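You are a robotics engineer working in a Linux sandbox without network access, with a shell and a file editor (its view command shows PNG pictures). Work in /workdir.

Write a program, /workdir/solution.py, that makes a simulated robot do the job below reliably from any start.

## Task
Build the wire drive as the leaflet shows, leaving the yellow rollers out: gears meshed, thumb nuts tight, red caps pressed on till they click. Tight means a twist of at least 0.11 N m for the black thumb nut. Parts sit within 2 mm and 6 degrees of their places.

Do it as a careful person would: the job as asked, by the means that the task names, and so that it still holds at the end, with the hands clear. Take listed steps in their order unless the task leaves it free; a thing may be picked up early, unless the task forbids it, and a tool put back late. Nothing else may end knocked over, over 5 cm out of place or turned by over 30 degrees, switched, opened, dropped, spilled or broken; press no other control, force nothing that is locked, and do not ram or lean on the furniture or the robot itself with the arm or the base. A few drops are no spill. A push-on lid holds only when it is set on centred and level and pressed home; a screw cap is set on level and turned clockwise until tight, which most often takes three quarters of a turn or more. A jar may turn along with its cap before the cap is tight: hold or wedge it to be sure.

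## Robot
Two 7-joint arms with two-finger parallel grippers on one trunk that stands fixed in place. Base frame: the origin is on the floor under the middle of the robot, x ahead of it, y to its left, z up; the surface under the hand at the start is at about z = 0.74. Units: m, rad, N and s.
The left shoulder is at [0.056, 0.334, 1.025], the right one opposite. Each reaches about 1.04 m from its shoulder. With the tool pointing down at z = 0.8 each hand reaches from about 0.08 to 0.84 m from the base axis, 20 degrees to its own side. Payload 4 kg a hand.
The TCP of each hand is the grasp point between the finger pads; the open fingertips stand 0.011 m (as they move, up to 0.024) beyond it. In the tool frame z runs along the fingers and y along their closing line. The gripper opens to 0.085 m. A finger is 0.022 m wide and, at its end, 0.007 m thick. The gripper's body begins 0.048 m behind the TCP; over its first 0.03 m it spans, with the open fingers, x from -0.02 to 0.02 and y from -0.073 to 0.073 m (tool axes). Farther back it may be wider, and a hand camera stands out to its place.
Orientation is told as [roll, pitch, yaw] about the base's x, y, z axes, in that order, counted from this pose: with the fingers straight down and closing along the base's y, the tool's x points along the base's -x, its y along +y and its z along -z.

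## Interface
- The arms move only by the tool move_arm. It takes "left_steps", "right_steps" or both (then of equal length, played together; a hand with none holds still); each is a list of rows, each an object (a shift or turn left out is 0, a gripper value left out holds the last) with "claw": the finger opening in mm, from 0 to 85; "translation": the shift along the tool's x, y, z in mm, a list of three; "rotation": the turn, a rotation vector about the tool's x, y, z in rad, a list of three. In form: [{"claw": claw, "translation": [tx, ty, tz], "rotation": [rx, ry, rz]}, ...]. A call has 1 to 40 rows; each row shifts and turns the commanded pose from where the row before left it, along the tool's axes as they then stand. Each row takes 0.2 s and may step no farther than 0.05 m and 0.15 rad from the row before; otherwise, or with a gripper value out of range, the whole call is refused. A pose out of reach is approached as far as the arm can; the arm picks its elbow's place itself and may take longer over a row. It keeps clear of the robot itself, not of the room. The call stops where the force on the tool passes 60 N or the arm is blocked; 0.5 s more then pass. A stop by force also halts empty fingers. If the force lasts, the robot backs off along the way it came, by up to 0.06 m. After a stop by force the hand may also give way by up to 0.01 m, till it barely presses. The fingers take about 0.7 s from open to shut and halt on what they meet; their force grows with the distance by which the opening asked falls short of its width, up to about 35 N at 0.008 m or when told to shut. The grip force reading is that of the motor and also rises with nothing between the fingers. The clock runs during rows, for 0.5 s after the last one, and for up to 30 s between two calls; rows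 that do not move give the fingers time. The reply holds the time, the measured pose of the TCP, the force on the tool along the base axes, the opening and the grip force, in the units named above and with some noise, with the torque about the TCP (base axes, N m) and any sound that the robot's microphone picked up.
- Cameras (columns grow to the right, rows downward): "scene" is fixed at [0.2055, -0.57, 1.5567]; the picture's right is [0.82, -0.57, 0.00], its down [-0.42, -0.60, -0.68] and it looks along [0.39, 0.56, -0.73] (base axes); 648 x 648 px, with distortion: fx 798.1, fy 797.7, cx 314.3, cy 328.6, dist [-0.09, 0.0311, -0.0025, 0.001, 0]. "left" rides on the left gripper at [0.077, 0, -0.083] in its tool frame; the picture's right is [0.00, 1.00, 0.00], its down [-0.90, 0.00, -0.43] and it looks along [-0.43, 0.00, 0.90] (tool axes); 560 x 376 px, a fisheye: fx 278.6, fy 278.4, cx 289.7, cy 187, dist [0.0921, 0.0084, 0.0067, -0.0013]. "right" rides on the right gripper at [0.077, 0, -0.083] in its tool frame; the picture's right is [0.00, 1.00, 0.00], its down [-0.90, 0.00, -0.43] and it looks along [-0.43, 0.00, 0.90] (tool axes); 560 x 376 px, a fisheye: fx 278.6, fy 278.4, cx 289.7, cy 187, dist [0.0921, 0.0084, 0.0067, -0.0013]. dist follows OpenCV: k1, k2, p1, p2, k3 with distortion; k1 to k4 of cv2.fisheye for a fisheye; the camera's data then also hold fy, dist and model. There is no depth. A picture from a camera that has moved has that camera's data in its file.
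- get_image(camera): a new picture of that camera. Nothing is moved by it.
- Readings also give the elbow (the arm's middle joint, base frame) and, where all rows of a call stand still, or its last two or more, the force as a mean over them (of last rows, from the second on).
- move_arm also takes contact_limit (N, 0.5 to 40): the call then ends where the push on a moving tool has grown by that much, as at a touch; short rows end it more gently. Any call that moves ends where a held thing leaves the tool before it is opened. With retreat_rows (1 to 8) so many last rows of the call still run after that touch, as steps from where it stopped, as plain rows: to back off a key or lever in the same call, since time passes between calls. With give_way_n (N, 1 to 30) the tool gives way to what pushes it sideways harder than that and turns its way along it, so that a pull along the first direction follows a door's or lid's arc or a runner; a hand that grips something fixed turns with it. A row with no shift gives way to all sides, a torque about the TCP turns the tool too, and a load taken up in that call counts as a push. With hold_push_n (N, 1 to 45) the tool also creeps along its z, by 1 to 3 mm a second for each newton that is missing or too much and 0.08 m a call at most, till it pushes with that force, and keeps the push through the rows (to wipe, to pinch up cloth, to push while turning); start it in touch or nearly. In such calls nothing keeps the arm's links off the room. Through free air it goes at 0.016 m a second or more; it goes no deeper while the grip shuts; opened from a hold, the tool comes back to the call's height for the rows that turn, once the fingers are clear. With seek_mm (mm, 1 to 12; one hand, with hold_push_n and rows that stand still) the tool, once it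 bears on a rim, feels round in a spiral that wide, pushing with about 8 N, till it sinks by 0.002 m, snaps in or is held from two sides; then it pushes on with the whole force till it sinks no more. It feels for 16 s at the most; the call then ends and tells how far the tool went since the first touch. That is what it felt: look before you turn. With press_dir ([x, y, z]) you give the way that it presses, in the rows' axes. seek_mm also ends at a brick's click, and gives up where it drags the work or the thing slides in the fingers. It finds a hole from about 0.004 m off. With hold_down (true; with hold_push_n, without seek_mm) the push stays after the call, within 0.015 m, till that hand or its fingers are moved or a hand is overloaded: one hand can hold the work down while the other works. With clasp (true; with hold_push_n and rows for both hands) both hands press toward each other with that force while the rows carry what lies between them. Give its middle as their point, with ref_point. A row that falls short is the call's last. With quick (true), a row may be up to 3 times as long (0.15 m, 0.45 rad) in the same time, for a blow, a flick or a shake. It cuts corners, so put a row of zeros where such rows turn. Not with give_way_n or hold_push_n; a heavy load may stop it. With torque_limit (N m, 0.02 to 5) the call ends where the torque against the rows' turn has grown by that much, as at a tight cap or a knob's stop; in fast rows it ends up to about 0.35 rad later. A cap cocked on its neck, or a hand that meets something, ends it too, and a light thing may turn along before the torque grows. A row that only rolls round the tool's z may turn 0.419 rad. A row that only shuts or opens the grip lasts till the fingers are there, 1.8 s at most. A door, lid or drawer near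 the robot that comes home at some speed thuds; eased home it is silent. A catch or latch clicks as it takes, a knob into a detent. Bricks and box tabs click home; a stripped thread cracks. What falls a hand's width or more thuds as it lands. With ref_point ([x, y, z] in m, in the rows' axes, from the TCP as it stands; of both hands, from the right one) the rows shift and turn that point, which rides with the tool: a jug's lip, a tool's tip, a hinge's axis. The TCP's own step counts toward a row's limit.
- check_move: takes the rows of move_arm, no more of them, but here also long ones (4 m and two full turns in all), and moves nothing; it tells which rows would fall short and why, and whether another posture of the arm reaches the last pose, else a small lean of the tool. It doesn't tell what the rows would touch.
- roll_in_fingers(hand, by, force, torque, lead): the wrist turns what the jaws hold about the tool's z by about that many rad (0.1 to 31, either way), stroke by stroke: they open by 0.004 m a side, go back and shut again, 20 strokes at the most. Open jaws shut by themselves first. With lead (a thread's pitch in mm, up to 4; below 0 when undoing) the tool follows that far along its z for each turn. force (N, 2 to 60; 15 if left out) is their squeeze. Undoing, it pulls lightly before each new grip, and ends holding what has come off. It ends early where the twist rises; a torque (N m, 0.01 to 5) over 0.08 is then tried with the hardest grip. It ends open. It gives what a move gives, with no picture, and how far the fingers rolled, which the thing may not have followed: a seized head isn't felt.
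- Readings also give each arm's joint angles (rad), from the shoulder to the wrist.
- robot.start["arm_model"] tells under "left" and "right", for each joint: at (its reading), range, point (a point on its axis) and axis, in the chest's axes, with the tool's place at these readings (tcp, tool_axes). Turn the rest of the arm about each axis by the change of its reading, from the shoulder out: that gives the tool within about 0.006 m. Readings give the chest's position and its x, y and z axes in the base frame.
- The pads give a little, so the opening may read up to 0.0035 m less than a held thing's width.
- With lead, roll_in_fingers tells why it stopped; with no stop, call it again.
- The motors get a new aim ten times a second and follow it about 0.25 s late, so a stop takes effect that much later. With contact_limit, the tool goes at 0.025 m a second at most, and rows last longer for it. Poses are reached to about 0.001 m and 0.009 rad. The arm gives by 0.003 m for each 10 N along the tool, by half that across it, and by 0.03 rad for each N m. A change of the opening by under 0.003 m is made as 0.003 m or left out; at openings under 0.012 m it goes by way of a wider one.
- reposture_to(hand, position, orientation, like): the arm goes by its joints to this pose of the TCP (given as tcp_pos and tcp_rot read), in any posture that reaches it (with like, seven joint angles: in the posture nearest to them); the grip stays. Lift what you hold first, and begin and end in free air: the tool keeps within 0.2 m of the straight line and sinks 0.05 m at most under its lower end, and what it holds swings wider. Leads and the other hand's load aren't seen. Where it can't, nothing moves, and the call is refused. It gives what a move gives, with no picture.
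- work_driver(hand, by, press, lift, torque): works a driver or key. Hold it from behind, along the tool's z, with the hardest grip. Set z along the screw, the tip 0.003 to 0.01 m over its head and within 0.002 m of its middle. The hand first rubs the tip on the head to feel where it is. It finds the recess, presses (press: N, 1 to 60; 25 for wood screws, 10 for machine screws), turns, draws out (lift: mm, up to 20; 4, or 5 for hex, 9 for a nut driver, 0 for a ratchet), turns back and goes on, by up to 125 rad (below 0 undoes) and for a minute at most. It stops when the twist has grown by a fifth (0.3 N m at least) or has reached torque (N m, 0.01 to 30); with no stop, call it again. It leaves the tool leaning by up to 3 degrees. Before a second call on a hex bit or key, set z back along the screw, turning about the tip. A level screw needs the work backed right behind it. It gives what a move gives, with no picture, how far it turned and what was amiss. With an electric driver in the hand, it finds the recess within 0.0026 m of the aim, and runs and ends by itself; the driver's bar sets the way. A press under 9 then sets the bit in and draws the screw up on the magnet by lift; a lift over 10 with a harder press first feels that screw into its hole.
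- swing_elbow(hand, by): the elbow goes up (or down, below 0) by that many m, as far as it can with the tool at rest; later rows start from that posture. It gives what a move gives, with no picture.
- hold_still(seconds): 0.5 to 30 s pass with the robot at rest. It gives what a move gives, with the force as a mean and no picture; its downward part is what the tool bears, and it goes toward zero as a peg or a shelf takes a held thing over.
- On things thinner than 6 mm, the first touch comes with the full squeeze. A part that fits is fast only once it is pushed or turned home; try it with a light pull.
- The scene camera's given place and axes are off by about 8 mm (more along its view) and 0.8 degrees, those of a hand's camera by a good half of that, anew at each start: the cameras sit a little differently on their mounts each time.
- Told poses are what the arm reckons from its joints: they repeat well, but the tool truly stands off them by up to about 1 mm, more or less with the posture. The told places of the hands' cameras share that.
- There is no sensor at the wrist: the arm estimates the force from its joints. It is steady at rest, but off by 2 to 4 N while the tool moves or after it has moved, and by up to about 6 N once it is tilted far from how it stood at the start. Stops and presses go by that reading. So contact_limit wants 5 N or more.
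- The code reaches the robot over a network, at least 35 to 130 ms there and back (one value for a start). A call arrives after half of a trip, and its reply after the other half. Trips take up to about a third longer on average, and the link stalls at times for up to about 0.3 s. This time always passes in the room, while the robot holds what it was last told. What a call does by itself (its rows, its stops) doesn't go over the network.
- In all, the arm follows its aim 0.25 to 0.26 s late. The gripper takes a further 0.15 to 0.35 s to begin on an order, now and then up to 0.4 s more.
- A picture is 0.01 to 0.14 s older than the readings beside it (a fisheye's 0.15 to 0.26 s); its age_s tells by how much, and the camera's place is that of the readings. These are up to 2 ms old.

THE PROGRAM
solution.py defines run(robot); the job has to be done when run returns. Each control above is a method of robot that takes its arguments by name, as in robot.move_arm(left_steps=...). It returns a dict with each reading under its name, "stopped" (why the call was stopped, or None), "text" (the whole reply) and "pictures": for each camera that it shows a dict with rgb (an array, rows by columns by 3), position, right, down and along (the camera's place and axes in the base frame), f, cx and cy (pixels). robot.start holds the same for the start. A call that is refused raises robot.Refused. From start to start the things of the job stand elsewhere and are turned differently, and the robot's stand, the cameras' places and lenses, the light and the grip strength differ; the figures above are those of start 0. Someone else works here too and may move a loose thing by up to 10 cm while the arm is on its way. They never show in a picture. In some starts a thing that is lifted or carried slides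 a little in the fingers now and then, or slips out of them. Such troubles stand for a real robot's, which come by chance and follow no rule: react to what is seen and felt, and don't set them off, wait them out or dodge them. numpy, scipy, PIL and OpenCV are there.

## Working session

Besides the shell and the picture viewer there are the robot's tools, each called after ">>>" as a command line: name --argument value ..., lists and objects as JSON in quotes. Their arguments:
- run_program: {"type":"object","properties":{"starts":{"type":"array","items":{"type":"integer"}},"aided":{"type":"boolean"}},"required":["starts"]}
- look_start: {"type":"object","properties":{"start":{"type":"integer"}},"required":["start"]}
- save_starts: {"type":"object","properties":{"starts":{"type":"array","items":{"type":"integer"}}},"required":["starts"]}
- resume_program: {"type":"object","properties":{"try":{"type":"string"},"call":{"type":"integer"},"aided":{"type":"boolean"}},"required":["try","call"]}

Start 0 reads:
clock: 0.0
left_tcp_pos: [0.4514, 0.3026, 1.0772]
left_tcp_rot: [-0.001, 0.0, 0.0]
left_ft_force: [0.0, 0.0, 0.0]
left_ft_torque: [0.0, 0.0, 0.0]
left_grip_width: 0.0852
left_grip_force: 0.0
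left_joint angles: [-0.768, 0.445, -1.267, 1.51, 0.424, 1.497, 2.639]
left_elbow: [0.18, 0.4591, 1.4071]
right_tcp_pos: [0.4329, -0.1531, 1.0727]
right_tcp_rot: [0.002, 0.0, 0.0]
right_ft_force: [0.0, 0.0, 0.0]
right_ft_torque: [0.0, 0.0, 0.0]
right_grip_width: 0.0852
right_grip_force: 0.1
right_joint angles: [-0.093, 0.33, -0.747, 1.468, 0.222, 1.431, 2.484]
right_elbow: [0.1911, -0.3489, 1.4241]
chest position: [0.0, -0.0001, 1.0247]
chest axes: [[1.0, 0.0, 0.0], [0.0, 1.0, 0.0], [0.0, 0.0, 1.0]]
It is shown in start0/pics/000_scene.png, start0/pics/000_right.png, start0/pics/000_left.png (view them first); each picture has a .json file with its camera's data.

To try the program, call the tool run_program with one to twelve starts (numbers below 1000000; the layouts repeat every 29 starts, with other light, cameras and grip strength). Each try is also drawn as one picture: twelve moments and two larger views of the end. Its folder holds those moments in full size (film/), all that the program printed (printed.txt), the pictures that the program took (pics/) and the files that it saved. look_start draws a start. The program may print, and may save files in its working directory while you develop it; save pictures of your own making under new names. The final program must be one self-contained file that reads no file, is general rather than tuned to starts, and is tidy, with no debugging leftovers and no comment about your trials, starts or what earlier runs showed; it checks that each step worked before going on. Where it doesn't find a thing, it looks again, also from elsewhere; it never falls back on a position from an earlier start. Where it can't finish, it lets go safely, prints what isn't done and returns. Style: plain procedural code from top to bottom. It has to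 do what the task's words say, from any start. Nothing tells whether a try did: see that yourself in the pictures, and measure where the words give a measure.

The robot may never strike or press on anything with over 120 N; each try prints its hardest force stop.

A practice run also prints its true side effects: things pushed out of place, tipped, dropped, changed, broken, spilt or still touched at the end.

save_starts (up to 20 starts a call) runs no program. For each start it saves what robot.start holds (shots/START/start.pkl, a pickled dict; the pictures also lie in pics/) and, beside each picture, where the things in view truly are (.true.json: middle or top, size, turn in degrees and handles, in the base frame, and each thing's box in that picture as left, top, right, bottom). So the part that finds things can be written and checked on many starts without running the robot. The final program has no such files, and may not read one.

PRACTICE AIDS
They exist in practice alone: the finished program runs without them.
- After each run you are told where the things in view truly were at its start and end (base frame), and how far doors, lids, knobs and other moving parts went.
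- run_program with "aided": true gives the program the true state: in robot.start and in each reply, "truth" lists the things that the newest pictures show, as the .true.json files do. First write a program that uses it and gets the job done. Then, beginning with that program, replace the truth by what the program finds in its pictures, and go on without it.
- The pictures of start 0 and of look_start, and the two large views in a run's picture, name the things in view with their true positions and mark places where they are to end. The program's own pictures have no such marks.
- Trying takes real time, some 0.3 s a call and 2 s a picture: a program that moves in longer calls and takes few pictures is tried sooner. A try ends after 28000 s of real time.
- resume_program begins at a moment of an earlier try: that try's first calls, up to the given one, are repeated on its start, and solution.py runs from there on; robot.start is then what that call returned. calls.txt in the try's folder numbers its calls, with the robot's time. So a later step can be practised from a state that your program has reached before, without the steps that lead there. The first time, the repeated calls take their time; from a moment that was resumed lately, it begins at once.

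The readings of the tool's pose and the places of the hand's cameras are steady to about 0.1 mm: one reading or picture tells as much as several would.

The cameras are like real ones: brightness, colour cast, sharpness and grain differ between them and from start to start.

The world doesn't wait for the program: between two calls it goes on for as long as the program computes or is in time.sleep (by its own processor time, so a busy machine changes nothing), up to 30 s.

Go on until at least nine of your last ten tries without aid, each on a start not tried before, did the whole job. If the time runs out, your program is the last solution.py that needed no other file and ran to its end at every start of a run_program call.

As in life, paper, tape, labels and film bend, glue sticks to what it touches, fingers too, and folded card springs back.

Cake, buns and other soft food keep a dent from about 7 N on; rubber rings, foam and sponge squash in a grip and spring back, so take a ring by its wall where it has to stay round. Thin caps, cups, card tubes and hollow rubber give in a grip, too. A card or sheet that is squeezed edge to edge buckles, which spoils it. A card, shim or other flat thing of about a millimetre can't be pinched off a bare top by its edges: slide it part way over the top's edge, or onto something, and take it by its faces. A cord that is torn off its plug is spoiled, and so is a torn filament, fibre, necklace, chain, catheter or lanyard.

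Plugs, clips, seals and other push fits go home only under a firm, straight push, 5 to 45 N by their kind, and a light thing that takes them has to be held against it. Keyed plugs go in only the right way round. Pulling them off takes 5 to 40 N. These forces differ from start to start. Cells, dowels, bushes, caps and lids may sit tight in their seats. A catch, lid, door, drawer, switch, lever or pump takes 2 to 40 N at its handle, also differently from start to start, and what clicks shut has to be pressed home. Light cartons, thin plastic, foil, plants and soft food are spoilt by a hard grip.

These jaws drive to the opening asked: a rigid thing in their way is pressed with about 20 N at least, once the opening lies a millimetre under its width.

```bash
cd /workdir; ls -laR . | head -50; nproc; python3 -c "import cv2,scipy,numpy;print(cv2.__version__,scipy.__version__,numpy.__version__)"; for f in start0/pics/*.json; do echo $f; cat $f; echo; done
```

```text
.:
total 16
drwxr-xr-x  4 agent agent 4096 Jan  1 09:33 .
drwxr-xr-x 22 root  root  4096 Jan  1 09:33 ..
drwxr-xr-x  2 agent agent 4096 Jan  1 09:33 pics
drwxr-xr-x  3 agent agent 4096 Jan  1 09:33 start0

./pics:
total 8
drwxr-xr-x 2 agent agent 4096 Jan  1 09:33 .
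drwxr-xr-x 4 agent agent 4096 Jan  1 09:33 ..

./start0:
total 12
drwxr-xr-x 3 agent agent 4096 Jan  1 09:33 .
drwxr-xr-x 4 agent agent 4096 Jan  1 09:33 ..
drwxr-xr-x 2 agent agent 4096 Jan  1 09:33 pics

./start0/pics:
total 1164
drwxr-xr-x 2 agent agent   4096 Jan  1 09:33 .
drwxr-xr-x 3 agent agent   4096 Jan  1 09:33 ..
-rw-r--r-- 1 agent agent    270 Jan  1  1970 000_left.json
-rw-r--r-- 1 agent agent 297276 Jan  1  1970 000_left.png
-rw-r--r-- 1 agent agent    271 Jan  1  1970 000_right.json
-rw-r--r-- 1 agent agent 293046 Jan  1  1970 000_right.png
-rw-r--r-- 1 agent agent    270 Jan  1  1970 000_scene.json
-rw-r--r-- 1 agent agent 574793 Jan  1  1970 000_scene.png
2
4.12.0 1.16.1 2.3.5
start0/pics/000_left.json
{"position": [0.3754, 0.3025, 1.1598], "right": [-0.0018, 1.0, -0.001], "down": [0.903, 0.0021, 0.4296], "along": [0.4296, -0.0001, -0.903], "f": 278.6, "cx": 289.7, "cy": 187.0, "fy": 278.4, "dist": [0.0921, 0.0084, 0.0067, -0.0013], "model": "fisheye", "age_s": 0.183}
start0/pics/000_right.json
{"position": [0.3554, -0.152, 1.1559], "right": [-0.0016, 1.0, 0.0007], "down": [0.9032, 0.0011, 0.4293], "along": [0.4293, 0.0013, -0.9032], "f": 278.6, "cx": 289.7, "cy": 187.0, "fy": 278.4, "dist": [0.0921, 0.0084, 0.0067, -0.0013], "model": "fisheye", "age_s": 0.162}
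start0/pics/000_scene.json
{"position": [0.2055, -0.57, 1.5567], "right": [0.8192, -0.5735, 0.0], "down": [-0.421, -0.6013, -0.6792], "along": [0.3895, 0.5564, -0.734], "f": 798.1, "cx": 314.3, "cy": 328.6, "fy": 797.7, "dist": [-0.09, 0.0311, -0.0025, 0.001, 0], "model": "radial", "age_s": 0.08}
```

View /workdir/start0/pics/000_scene.png

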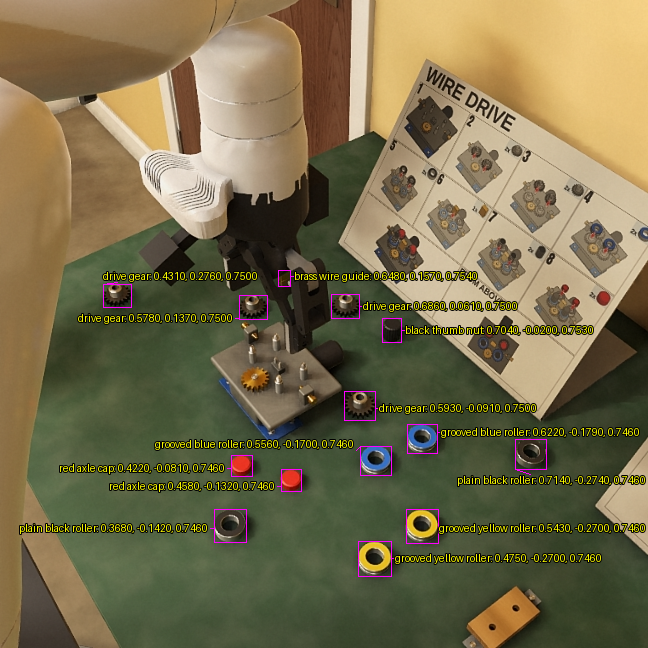

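View /workdir/start0/pics/000_right.png

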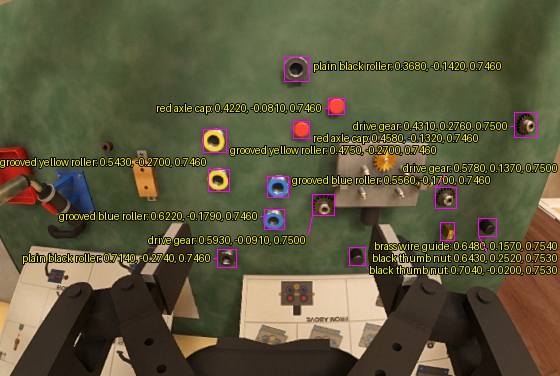

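View /workdir/start0/pics/000_left.png

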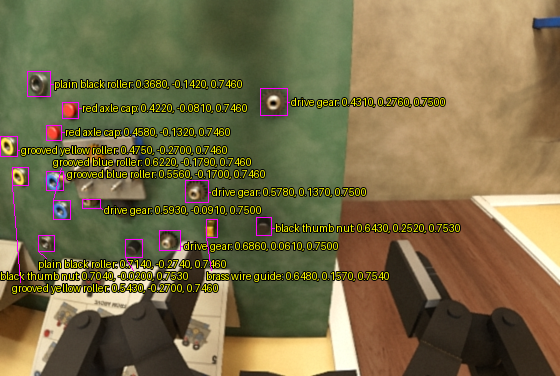

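>>> save_starts --starts '[0,1,2,3,4,5,6,7,8,9,10,11,12,13,14,15,16,17,18,19]'

```text
shots/0: start.pkl, pics/000_scene.true.json, pics/000_right.true.json, pics/000_left.true.json
shots/1: start.pkl, pics/000_scene.true.json, pics/000_right.true.json, pics/000_left.true.json
shots/2: start.pkl, pics/000_scene.true.json, pics/000_right.true.json, pics/000_left.true.json
shots/3: start.pkl, pics/000_scene.true.json, pics/000_right.true.json, pics/000_left.true.json
shots/4: start.pkl, pics/000_scene.true.json, pics/000_right.true.json, pics/000_left.true.json
shots/5: start.pkl, pics/000_scene.true.json, pics/000_right.true.json, pics/000_left.true.json
shots/6: start.pkl, pics/000_scene.true.json, pics/000_right.true.json, pics/000_left.true.json
shots/7: start.pkl, pics/000_scene.true.json, pics/000_right.true.json, pics/000_left.true.json
shots/8: start.pkl, pics/000_scene.true.json, pics/000_right.true.json, pics/000_left.true.json
shots/9: start.pkl, pics/000_scene.true.json, pics/000_right.true.json, pics/000_left.true.json
shots/10: start.pkl, pics/000_scene.true.json, pics/000_right.true.json, pics/000_left.true.json
shots/11: start.pkl, pics/000_scene.true.json, pics/000_right.true.json, pics/000_left.true.json
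shots/12: start.pkl, pics/000_scene.true.json, pics/000_right.true.json, pics/000_left.true.json
shots/13: start.pkl, pics/000_scene.true.json, pics/000_right.true.json, pics/000_left.true.json
shots/14: start.pkl, pics/000_scene.true.json, pics/000_right.true.json, pics/000_left.true.json
shots/15: start.pkl, pics/000_scene.true.json, pics/000_right.true.json, pics/000_left.true.json
shots/16: start.pkl, pics/000_scene.true.json, pics/000_right.true.json, pics/000_left.true.json
shots/17: start.pkl, pics/000_scene.true.json, pics/000_right.true.json, pics/000_left.true.json
shots/18: start.pkl, pics/000_scene.true.json, pics/000_right.true.json, pics/000_left.true.json
shots/19: start.pkl, pics/000_scene.true.json, pics/000_right.true.json, pics/000_left.true.json
```

```bash
cd /workdir; ls -R shots/0; cat shots/0/pics/000_right.true.json; echo; python3 -c "
import pickle
d=pickle.load(open('shots/0/start.pkl','rb'))
for k,v in d.items():
    if k=='pictures':
        for c,p in v.items(): print(c,{a:(b if a!='rgb' else b.shape) for a,b in p.items()})
    else: print(k,v)
"
```

```text
shots/0:
pics
start.pkl

shots/0/pics:
000_left.json
000_left.png
000_left.true.json
000_right.json
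000_right.png
000_right.true.json
000_scene.json
000_scene.png
000_scene.true.json
{"time_s": 0.0, "things": [{"name": "drive gear", "centre": [0.686, 0.061, 0.75], "size": [0.039, 0.039, 0.02], "yaw": -128.0, "tilt": 0, "foot_top_z": [0.74, 0.76]}, {"name": "grooved blue roller", "centre": [0.556, -0.17, 0.746], "size": [0.036, 0.036, 0.012], "yaw": -15.0, "tilt": 0, "foot_top_z": [0.74, 0.752], "box": [267, 176, 288, 197]}, {"name": "drive gear", "centre": [0.593, -0.091, 0.75], "size": [0.039, 0.039, 0.02], "yaw": -74.0, "tilt": 0, "foot_top_z": [0.74, 0.76], "box": [312, 194, 334, 215]}, {"name": "grooved blue roller", "centre": [0.622, -0.179, 0.746], "size": [0.036, 0.036, 0.012], "yaw": 104.0, "tilt": 0, "foot_top_z": [0.74, 0.752], "box": [264, 209, 284, 229]}, {"name": "drive gear", "centre": [0.578, 0.137, 0.75], "size": [0.039, 0.039, 0.02], "yaw": 112.0, "tilt": 0, "foot_top_z": [0.74, 0.76], "box": [435, 187, 456, 208]}, {"name": "plain black roller", "centre": [0.714, -0.274, 0.746], "size": [0.036, 0.036, 0.012], "yaw": 148.0, "tilt": 0, "foot_top_z": [0.74, 0.752], "box": [217, 249, 236, 267]}, {"name": "drive gear", "centre": [0.431, 0.276, 0.75], "size": [0.039, 0.039, 0.02], "yaw": -129.0, "tilt": 0, "foot_top_z": [0.74, 0.76], "box": [514, 112, 536, 137]}, {"name": "plain black roller", "centre": [0.368, -0.142, 0.746], "size": [0.036, 0.036, 0.012], "yaw": 18.0, "tilt": 0, "foot_top_z": [0.74, 0.752], "box": [284, 56, 309, 81]}, {"name": "brass wire guide", "centre": [0.648, 0.157, 0.754], "size": [0.02, 0.012, 0.028], "yaw": -2.0, "tilt": 0, "foot_top_z": [0.74, 0.768], "box": [440, 222, 454, 240]}, {"name": "black thumb nut", "centre": [0.643, 0.252, 0.753], "size": [0.024, 0.024, 0.026], "yaw": 19.0, "tilt": 0, "foot_top_z": [0.74, 0.766], "box":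 [478, 218, 496, 236]}, {"name": "red axle cap", "centre": [0.458, -0.132, 0.746], "size": [0.023, 0.023, 0.012], "yaw": 65.0, "tilt": 0, "foot_top_z": [0.74, 0.752], "box": [293, 121, 309, 138]}, {"name": "black thumb nut", "centre": [0.704, -0.02, 0.753], "size": [0.024, 0.024, 0.026], "yaw": -7.0, "tilt": 0, "foot_top_z": [0.74, 0.766], "box": [349, 247, 365, 265]}, {"name": "red axle cap", "centre": [0.422, -0.081, 0.746], "size": [0.023, 0.023, 0.012], "yaw": -156.0, "tilt": 0, "foot_top_z": [0.74, 0.752], "box": [328, 98, 344, 114]}, {"name": "grooved yellow roller", "centre": [0.475, -0.27, 0.746], "size": [0.036, 0.036, 0.012], "yaw": -90.0, "tilt": 0, "foot_top_z": [0.74, 0.752], "box": [203, 129, 226, 152]}, {"name": "grooved yellow roller", "centre": [0.543, -0.27, 0.746], "size": [0.036, 0.036, 0.012], "yaw": -90.0, "tilt": 0, "foot_top_z": [0.74, 0.752], "box": [208, 169, 229, 191]}]}
stopped None
text clock: 0.0
left_tcp_pos: [0.4514, 0.3026, 1.0772]
left_tcp_rot: [-0.001, 0.0, 0.0]
left_ft_force: [0.0, 0.0, 0.0]
left_ft_torque: [0.0, 0.0, 0.0]
left_grip_width: 0.0852
left_grip_force: 0.0
left_joint angles: [-0.768, 0.445, -1.267, 1.51, 0.424, 1.497, 2.639]
left_elbow: [0.18, 0.4591, 1.4071]
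right_tcp_pos: [0.4329, -0.1531, 1.0727]
right_tcp_rot: [0.002, 0.0, 0.0]
right_ft_force: [0.0, 0.0, 0.0]
right_ft_torque: [0.0, 0.0, 0.0]
right_grip_width: 0.0852
right_grip_force: 0.1
right_joint angles: [-0.093, 0.33, -0.747, 1.468, 0.222, 1.431, 2.484]
right_elbow: [0.1911, -0.3489, 1.4241]
chest position: [0.0, -0.0001, 1.0247]
chest axes: [[1.0, 0.0, 0.0], [0.0, 1.0, 0.0], [0.0, 0.0, 1.0]]
clock 0.0
left_tcp_pos [0.4514, 0.3026, 1.0772]
left_tcp_rot [-0.001, 0.0, 0.0]
left_ft_force [0.0, 0.0, 0.0]
left_ft_torque [0.0, 0.0, 0.0]
left_grip_width 0.0852
left_grip_force 0.0
left_joint angles [-0.768, 0.445, -1.267, 1.51, 0.424, 1.497, 2.639]
left_elbow [0.18, 0.4591, 1.4071]
right_tcp_pos [0.4329, -0.1531, 1.0727]
right_tcp_rot [0.002, 0.0, 0.0]
right_ft_force [0.0, 0.0, 0.0]
right_ft_torque [0.0, 0.0, 0.0]
right_grip_width 0.0852
right_grip_force 0.1
right_joint angles [-0.093, 0.33, -0.747, 1.468, 0.222, 1.431, 2.484]
right_elbow [0.1911, -0.3489, 1.4241]
chest position [0.0, -0.0001, 1.0247]
chest axes [[1.0, 0.0, 0.0], [0.0, 1.0, 0.0], [0.0, 0.0, 1.0]]
scene {'position': array([ 0.2055, -0.57  ,  1.5567]), 'right': array([ 0.8192, -0.5735,  0.    ]), 'down': array([-0.421 , -0.6013, -0.6792]), 'along': array([ 0.3895,  0.5564, -0.734 ]), 'f': 798.1, 'cx': 314.3, 'cy': 328.6, 'fy': 797.7, 'dist': array([-0.09  ,  0.0311, -0.0025,  0.001 ,  0.    ]), 'model': 'radial', 'age_s': 0.08, 'rgb': (648, 648, 3)}
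right {'position': array([ 0.3554, -0.152 ,  1.1559]), 'right': array([-1.6e-03,  1.0e+00,  7.0e-04]), 'down': array([0.9032, 0.0011, 0.4293]), 'along': array([ 0.4293,  0.0013, -0.9032]), 'f': 278.6, 'cx': 289.7, 'cy': 187.0, 'fy': 278.4, 'dist': array([ 0.0921,  0.0084,  0.0067, -0.0013]), 'model': 'fisheye', 'age_s': 0.162, 'rgb': (376, 560, 3)}
left {'position': array([0.3754, 0.3025, 1.1598]), 'right': array([-0.0018,  1.    , -0.001 ]), 'down': array([0.903 , 0.0021, 0.4296]), 'along': array([ 4.296e-01, -1.000e-04, -9.030e-01]), 'f': 278.6, 'cx': 289.7, 'cy': 187.0, 'fy': 278.4, 'dist': array([ 0.0921,  0.0084,  0.0067, -0.0013]), 'model': 'fisheye', 'age_s': 0.183, 'rgb': (376, 560, 3)}
arm_model {'left': {'at': [-0.76794, 0.44523, -1.26728, 1.51041, 0.42412, 1.49697, 2.63876], 'range': [[-3.05433, 3.05433], [-2.19911, 2.19911], [-3.05433, 3.05433], [0.03491, 2.53073], [-3.05433, 3.05433], [-2.04204, 2.04204], [-3.05433, 3.05433]], 'point': [[0.06, 0.33, -0.1284], [0.0563, 0.3339, 0.0], [0.117, 0.4014, 0.1899], [0.1796, 0.4592, 0.3824], [0.3591, 0.3539, 0.3696], [0.4516, 0.3029, 0.3617], [0.4515, 0.3027, 0.1943]], 'axis': [[0.0, 0.0, -1.0], [-0.6947, 0.7193, 0.0], [0.3098, 0.2992, 0.9025], [0.4119, 0.8133, -0.411], [0.8741, -0.4801, -0.074], [0.4813, 0.8765, -0.0007], [-0.0005, -0.0005, -1.0]], 'slides': [False, False, False, False, False, False, False], 'tcp': [0.4514, 0.3026, 0.0522], 'tool_axes': [[-1.0, -0.0007, 0.0005], [-0.0007, 1.0, -0.0005], [-0.0005, -0.0005, -1.0]]}, 'right': {'at': [-0.09233, 0.32934, -0.74718, 1.46747, 0.22253, 1.43152, 2.4836], 'range': [[-3.05433, 3.05433], [-2.19911, 2.19911], [-3.05433, 3.05433], [0.03491, 2.53073], [-3.05433, 3.05433], [-2.04204, 2.04204], [-3.05433, 3.05433]], 'point': [[0.06, -0.33, -0.1284], [0.0595, -0.3354,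 0.0], [0.1267, -0.348, 0.1991], [0.1908, -0.3492, 0.3996], [0.3503, -0.2178, 0.3721], [0.4332, -0.1534, 0.3575], [0.433, -0.1531, 0.19]], 'axis': [[0.0, 0.0, 1.0], [0.0922, 0.9957, 0.0], [-0.322, 0.0298, -0.9463], [-0.5727, 0.7898, 0.2198], [-0.7831, -0.6063, 0.1383], [-0.6121, 0.7908, 0.0013], [0.0004, -0.0013, 1.0]], 'slides': [False, False, False, False, False, False, False], 'tcp': [0.4329, -0.1529, 0.048], 'tool_axes': [[-1.0, -0.0006, 0.0004], [-0.0006, 1.0, 0.0013], [-0.0004, 0.0013, -1.0]]}}
```

>>> save_starts --starts '[20,21,22,23,24,25,26,27,28]'

```text
shots/20: start.pkl, pics/000_scene.true.json, pics/000_right.true.json, pics/000_left.true.json
shots/21: start.pkl, pics/000_scene.true.json, pics/000_right.true.json, pics/000_left.true.json
shots/22: start.pkl, pics/000_scene.true.json, pics/000_right.true.json, pics/000_left.true.json
shots/23: start.pkl, pics/000_scene.true.json, pics/000_right.true.json, pics/000_left.true.json
shots/24: start.pkl, pics/000_scene.true.json, pics/000_right.true.json, pics/000_left.true.json
shots/25: start.pkl, pics/000_scene.true.json, pics/000_right.true.json, pics/000_left.true.json
shots/26: start.pkl, pics/000_scene.true.json, pics/000_right.true.json, pics/000_left.true.json
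shots/27: start.pkl, pics/000_scene.true.json, pics/000_right.true.json, pics/000_left.true.json
shots/28: start.pkl, pics/000_scene.true.json, pics/000_right.true.json, pics/000_left.true.json
```

```bash
cd /workdir; mkdir -p v; python3 -c "
import cv2,numpy as np
for g in range(0,29,6):
    ims=[cv2.imread(f'shots/{i}/pics/000_scene.png') for i in range(g,min(g+6,29))]
    while len(ims)<6: ims.append(np.zeros_like(ims[0]))
    ims=[cv2.resize(i,(648,648)) for i in ims]
    cv2.imwrite(f'v/sc{g}.png',np.vstack([np.hstack(ims[:3]),np.hstack(ims[3:])]))
im=cv2.imread('shots/0/pics/000_scene.png')
cv2.imwrite('v/leaf.png',cv2.resize(im[40:430,330:648],None,fx=3.5,fy=3.5,interpolation=cv2.INTER_CUBIC))
"
```

```text
(no output)
```

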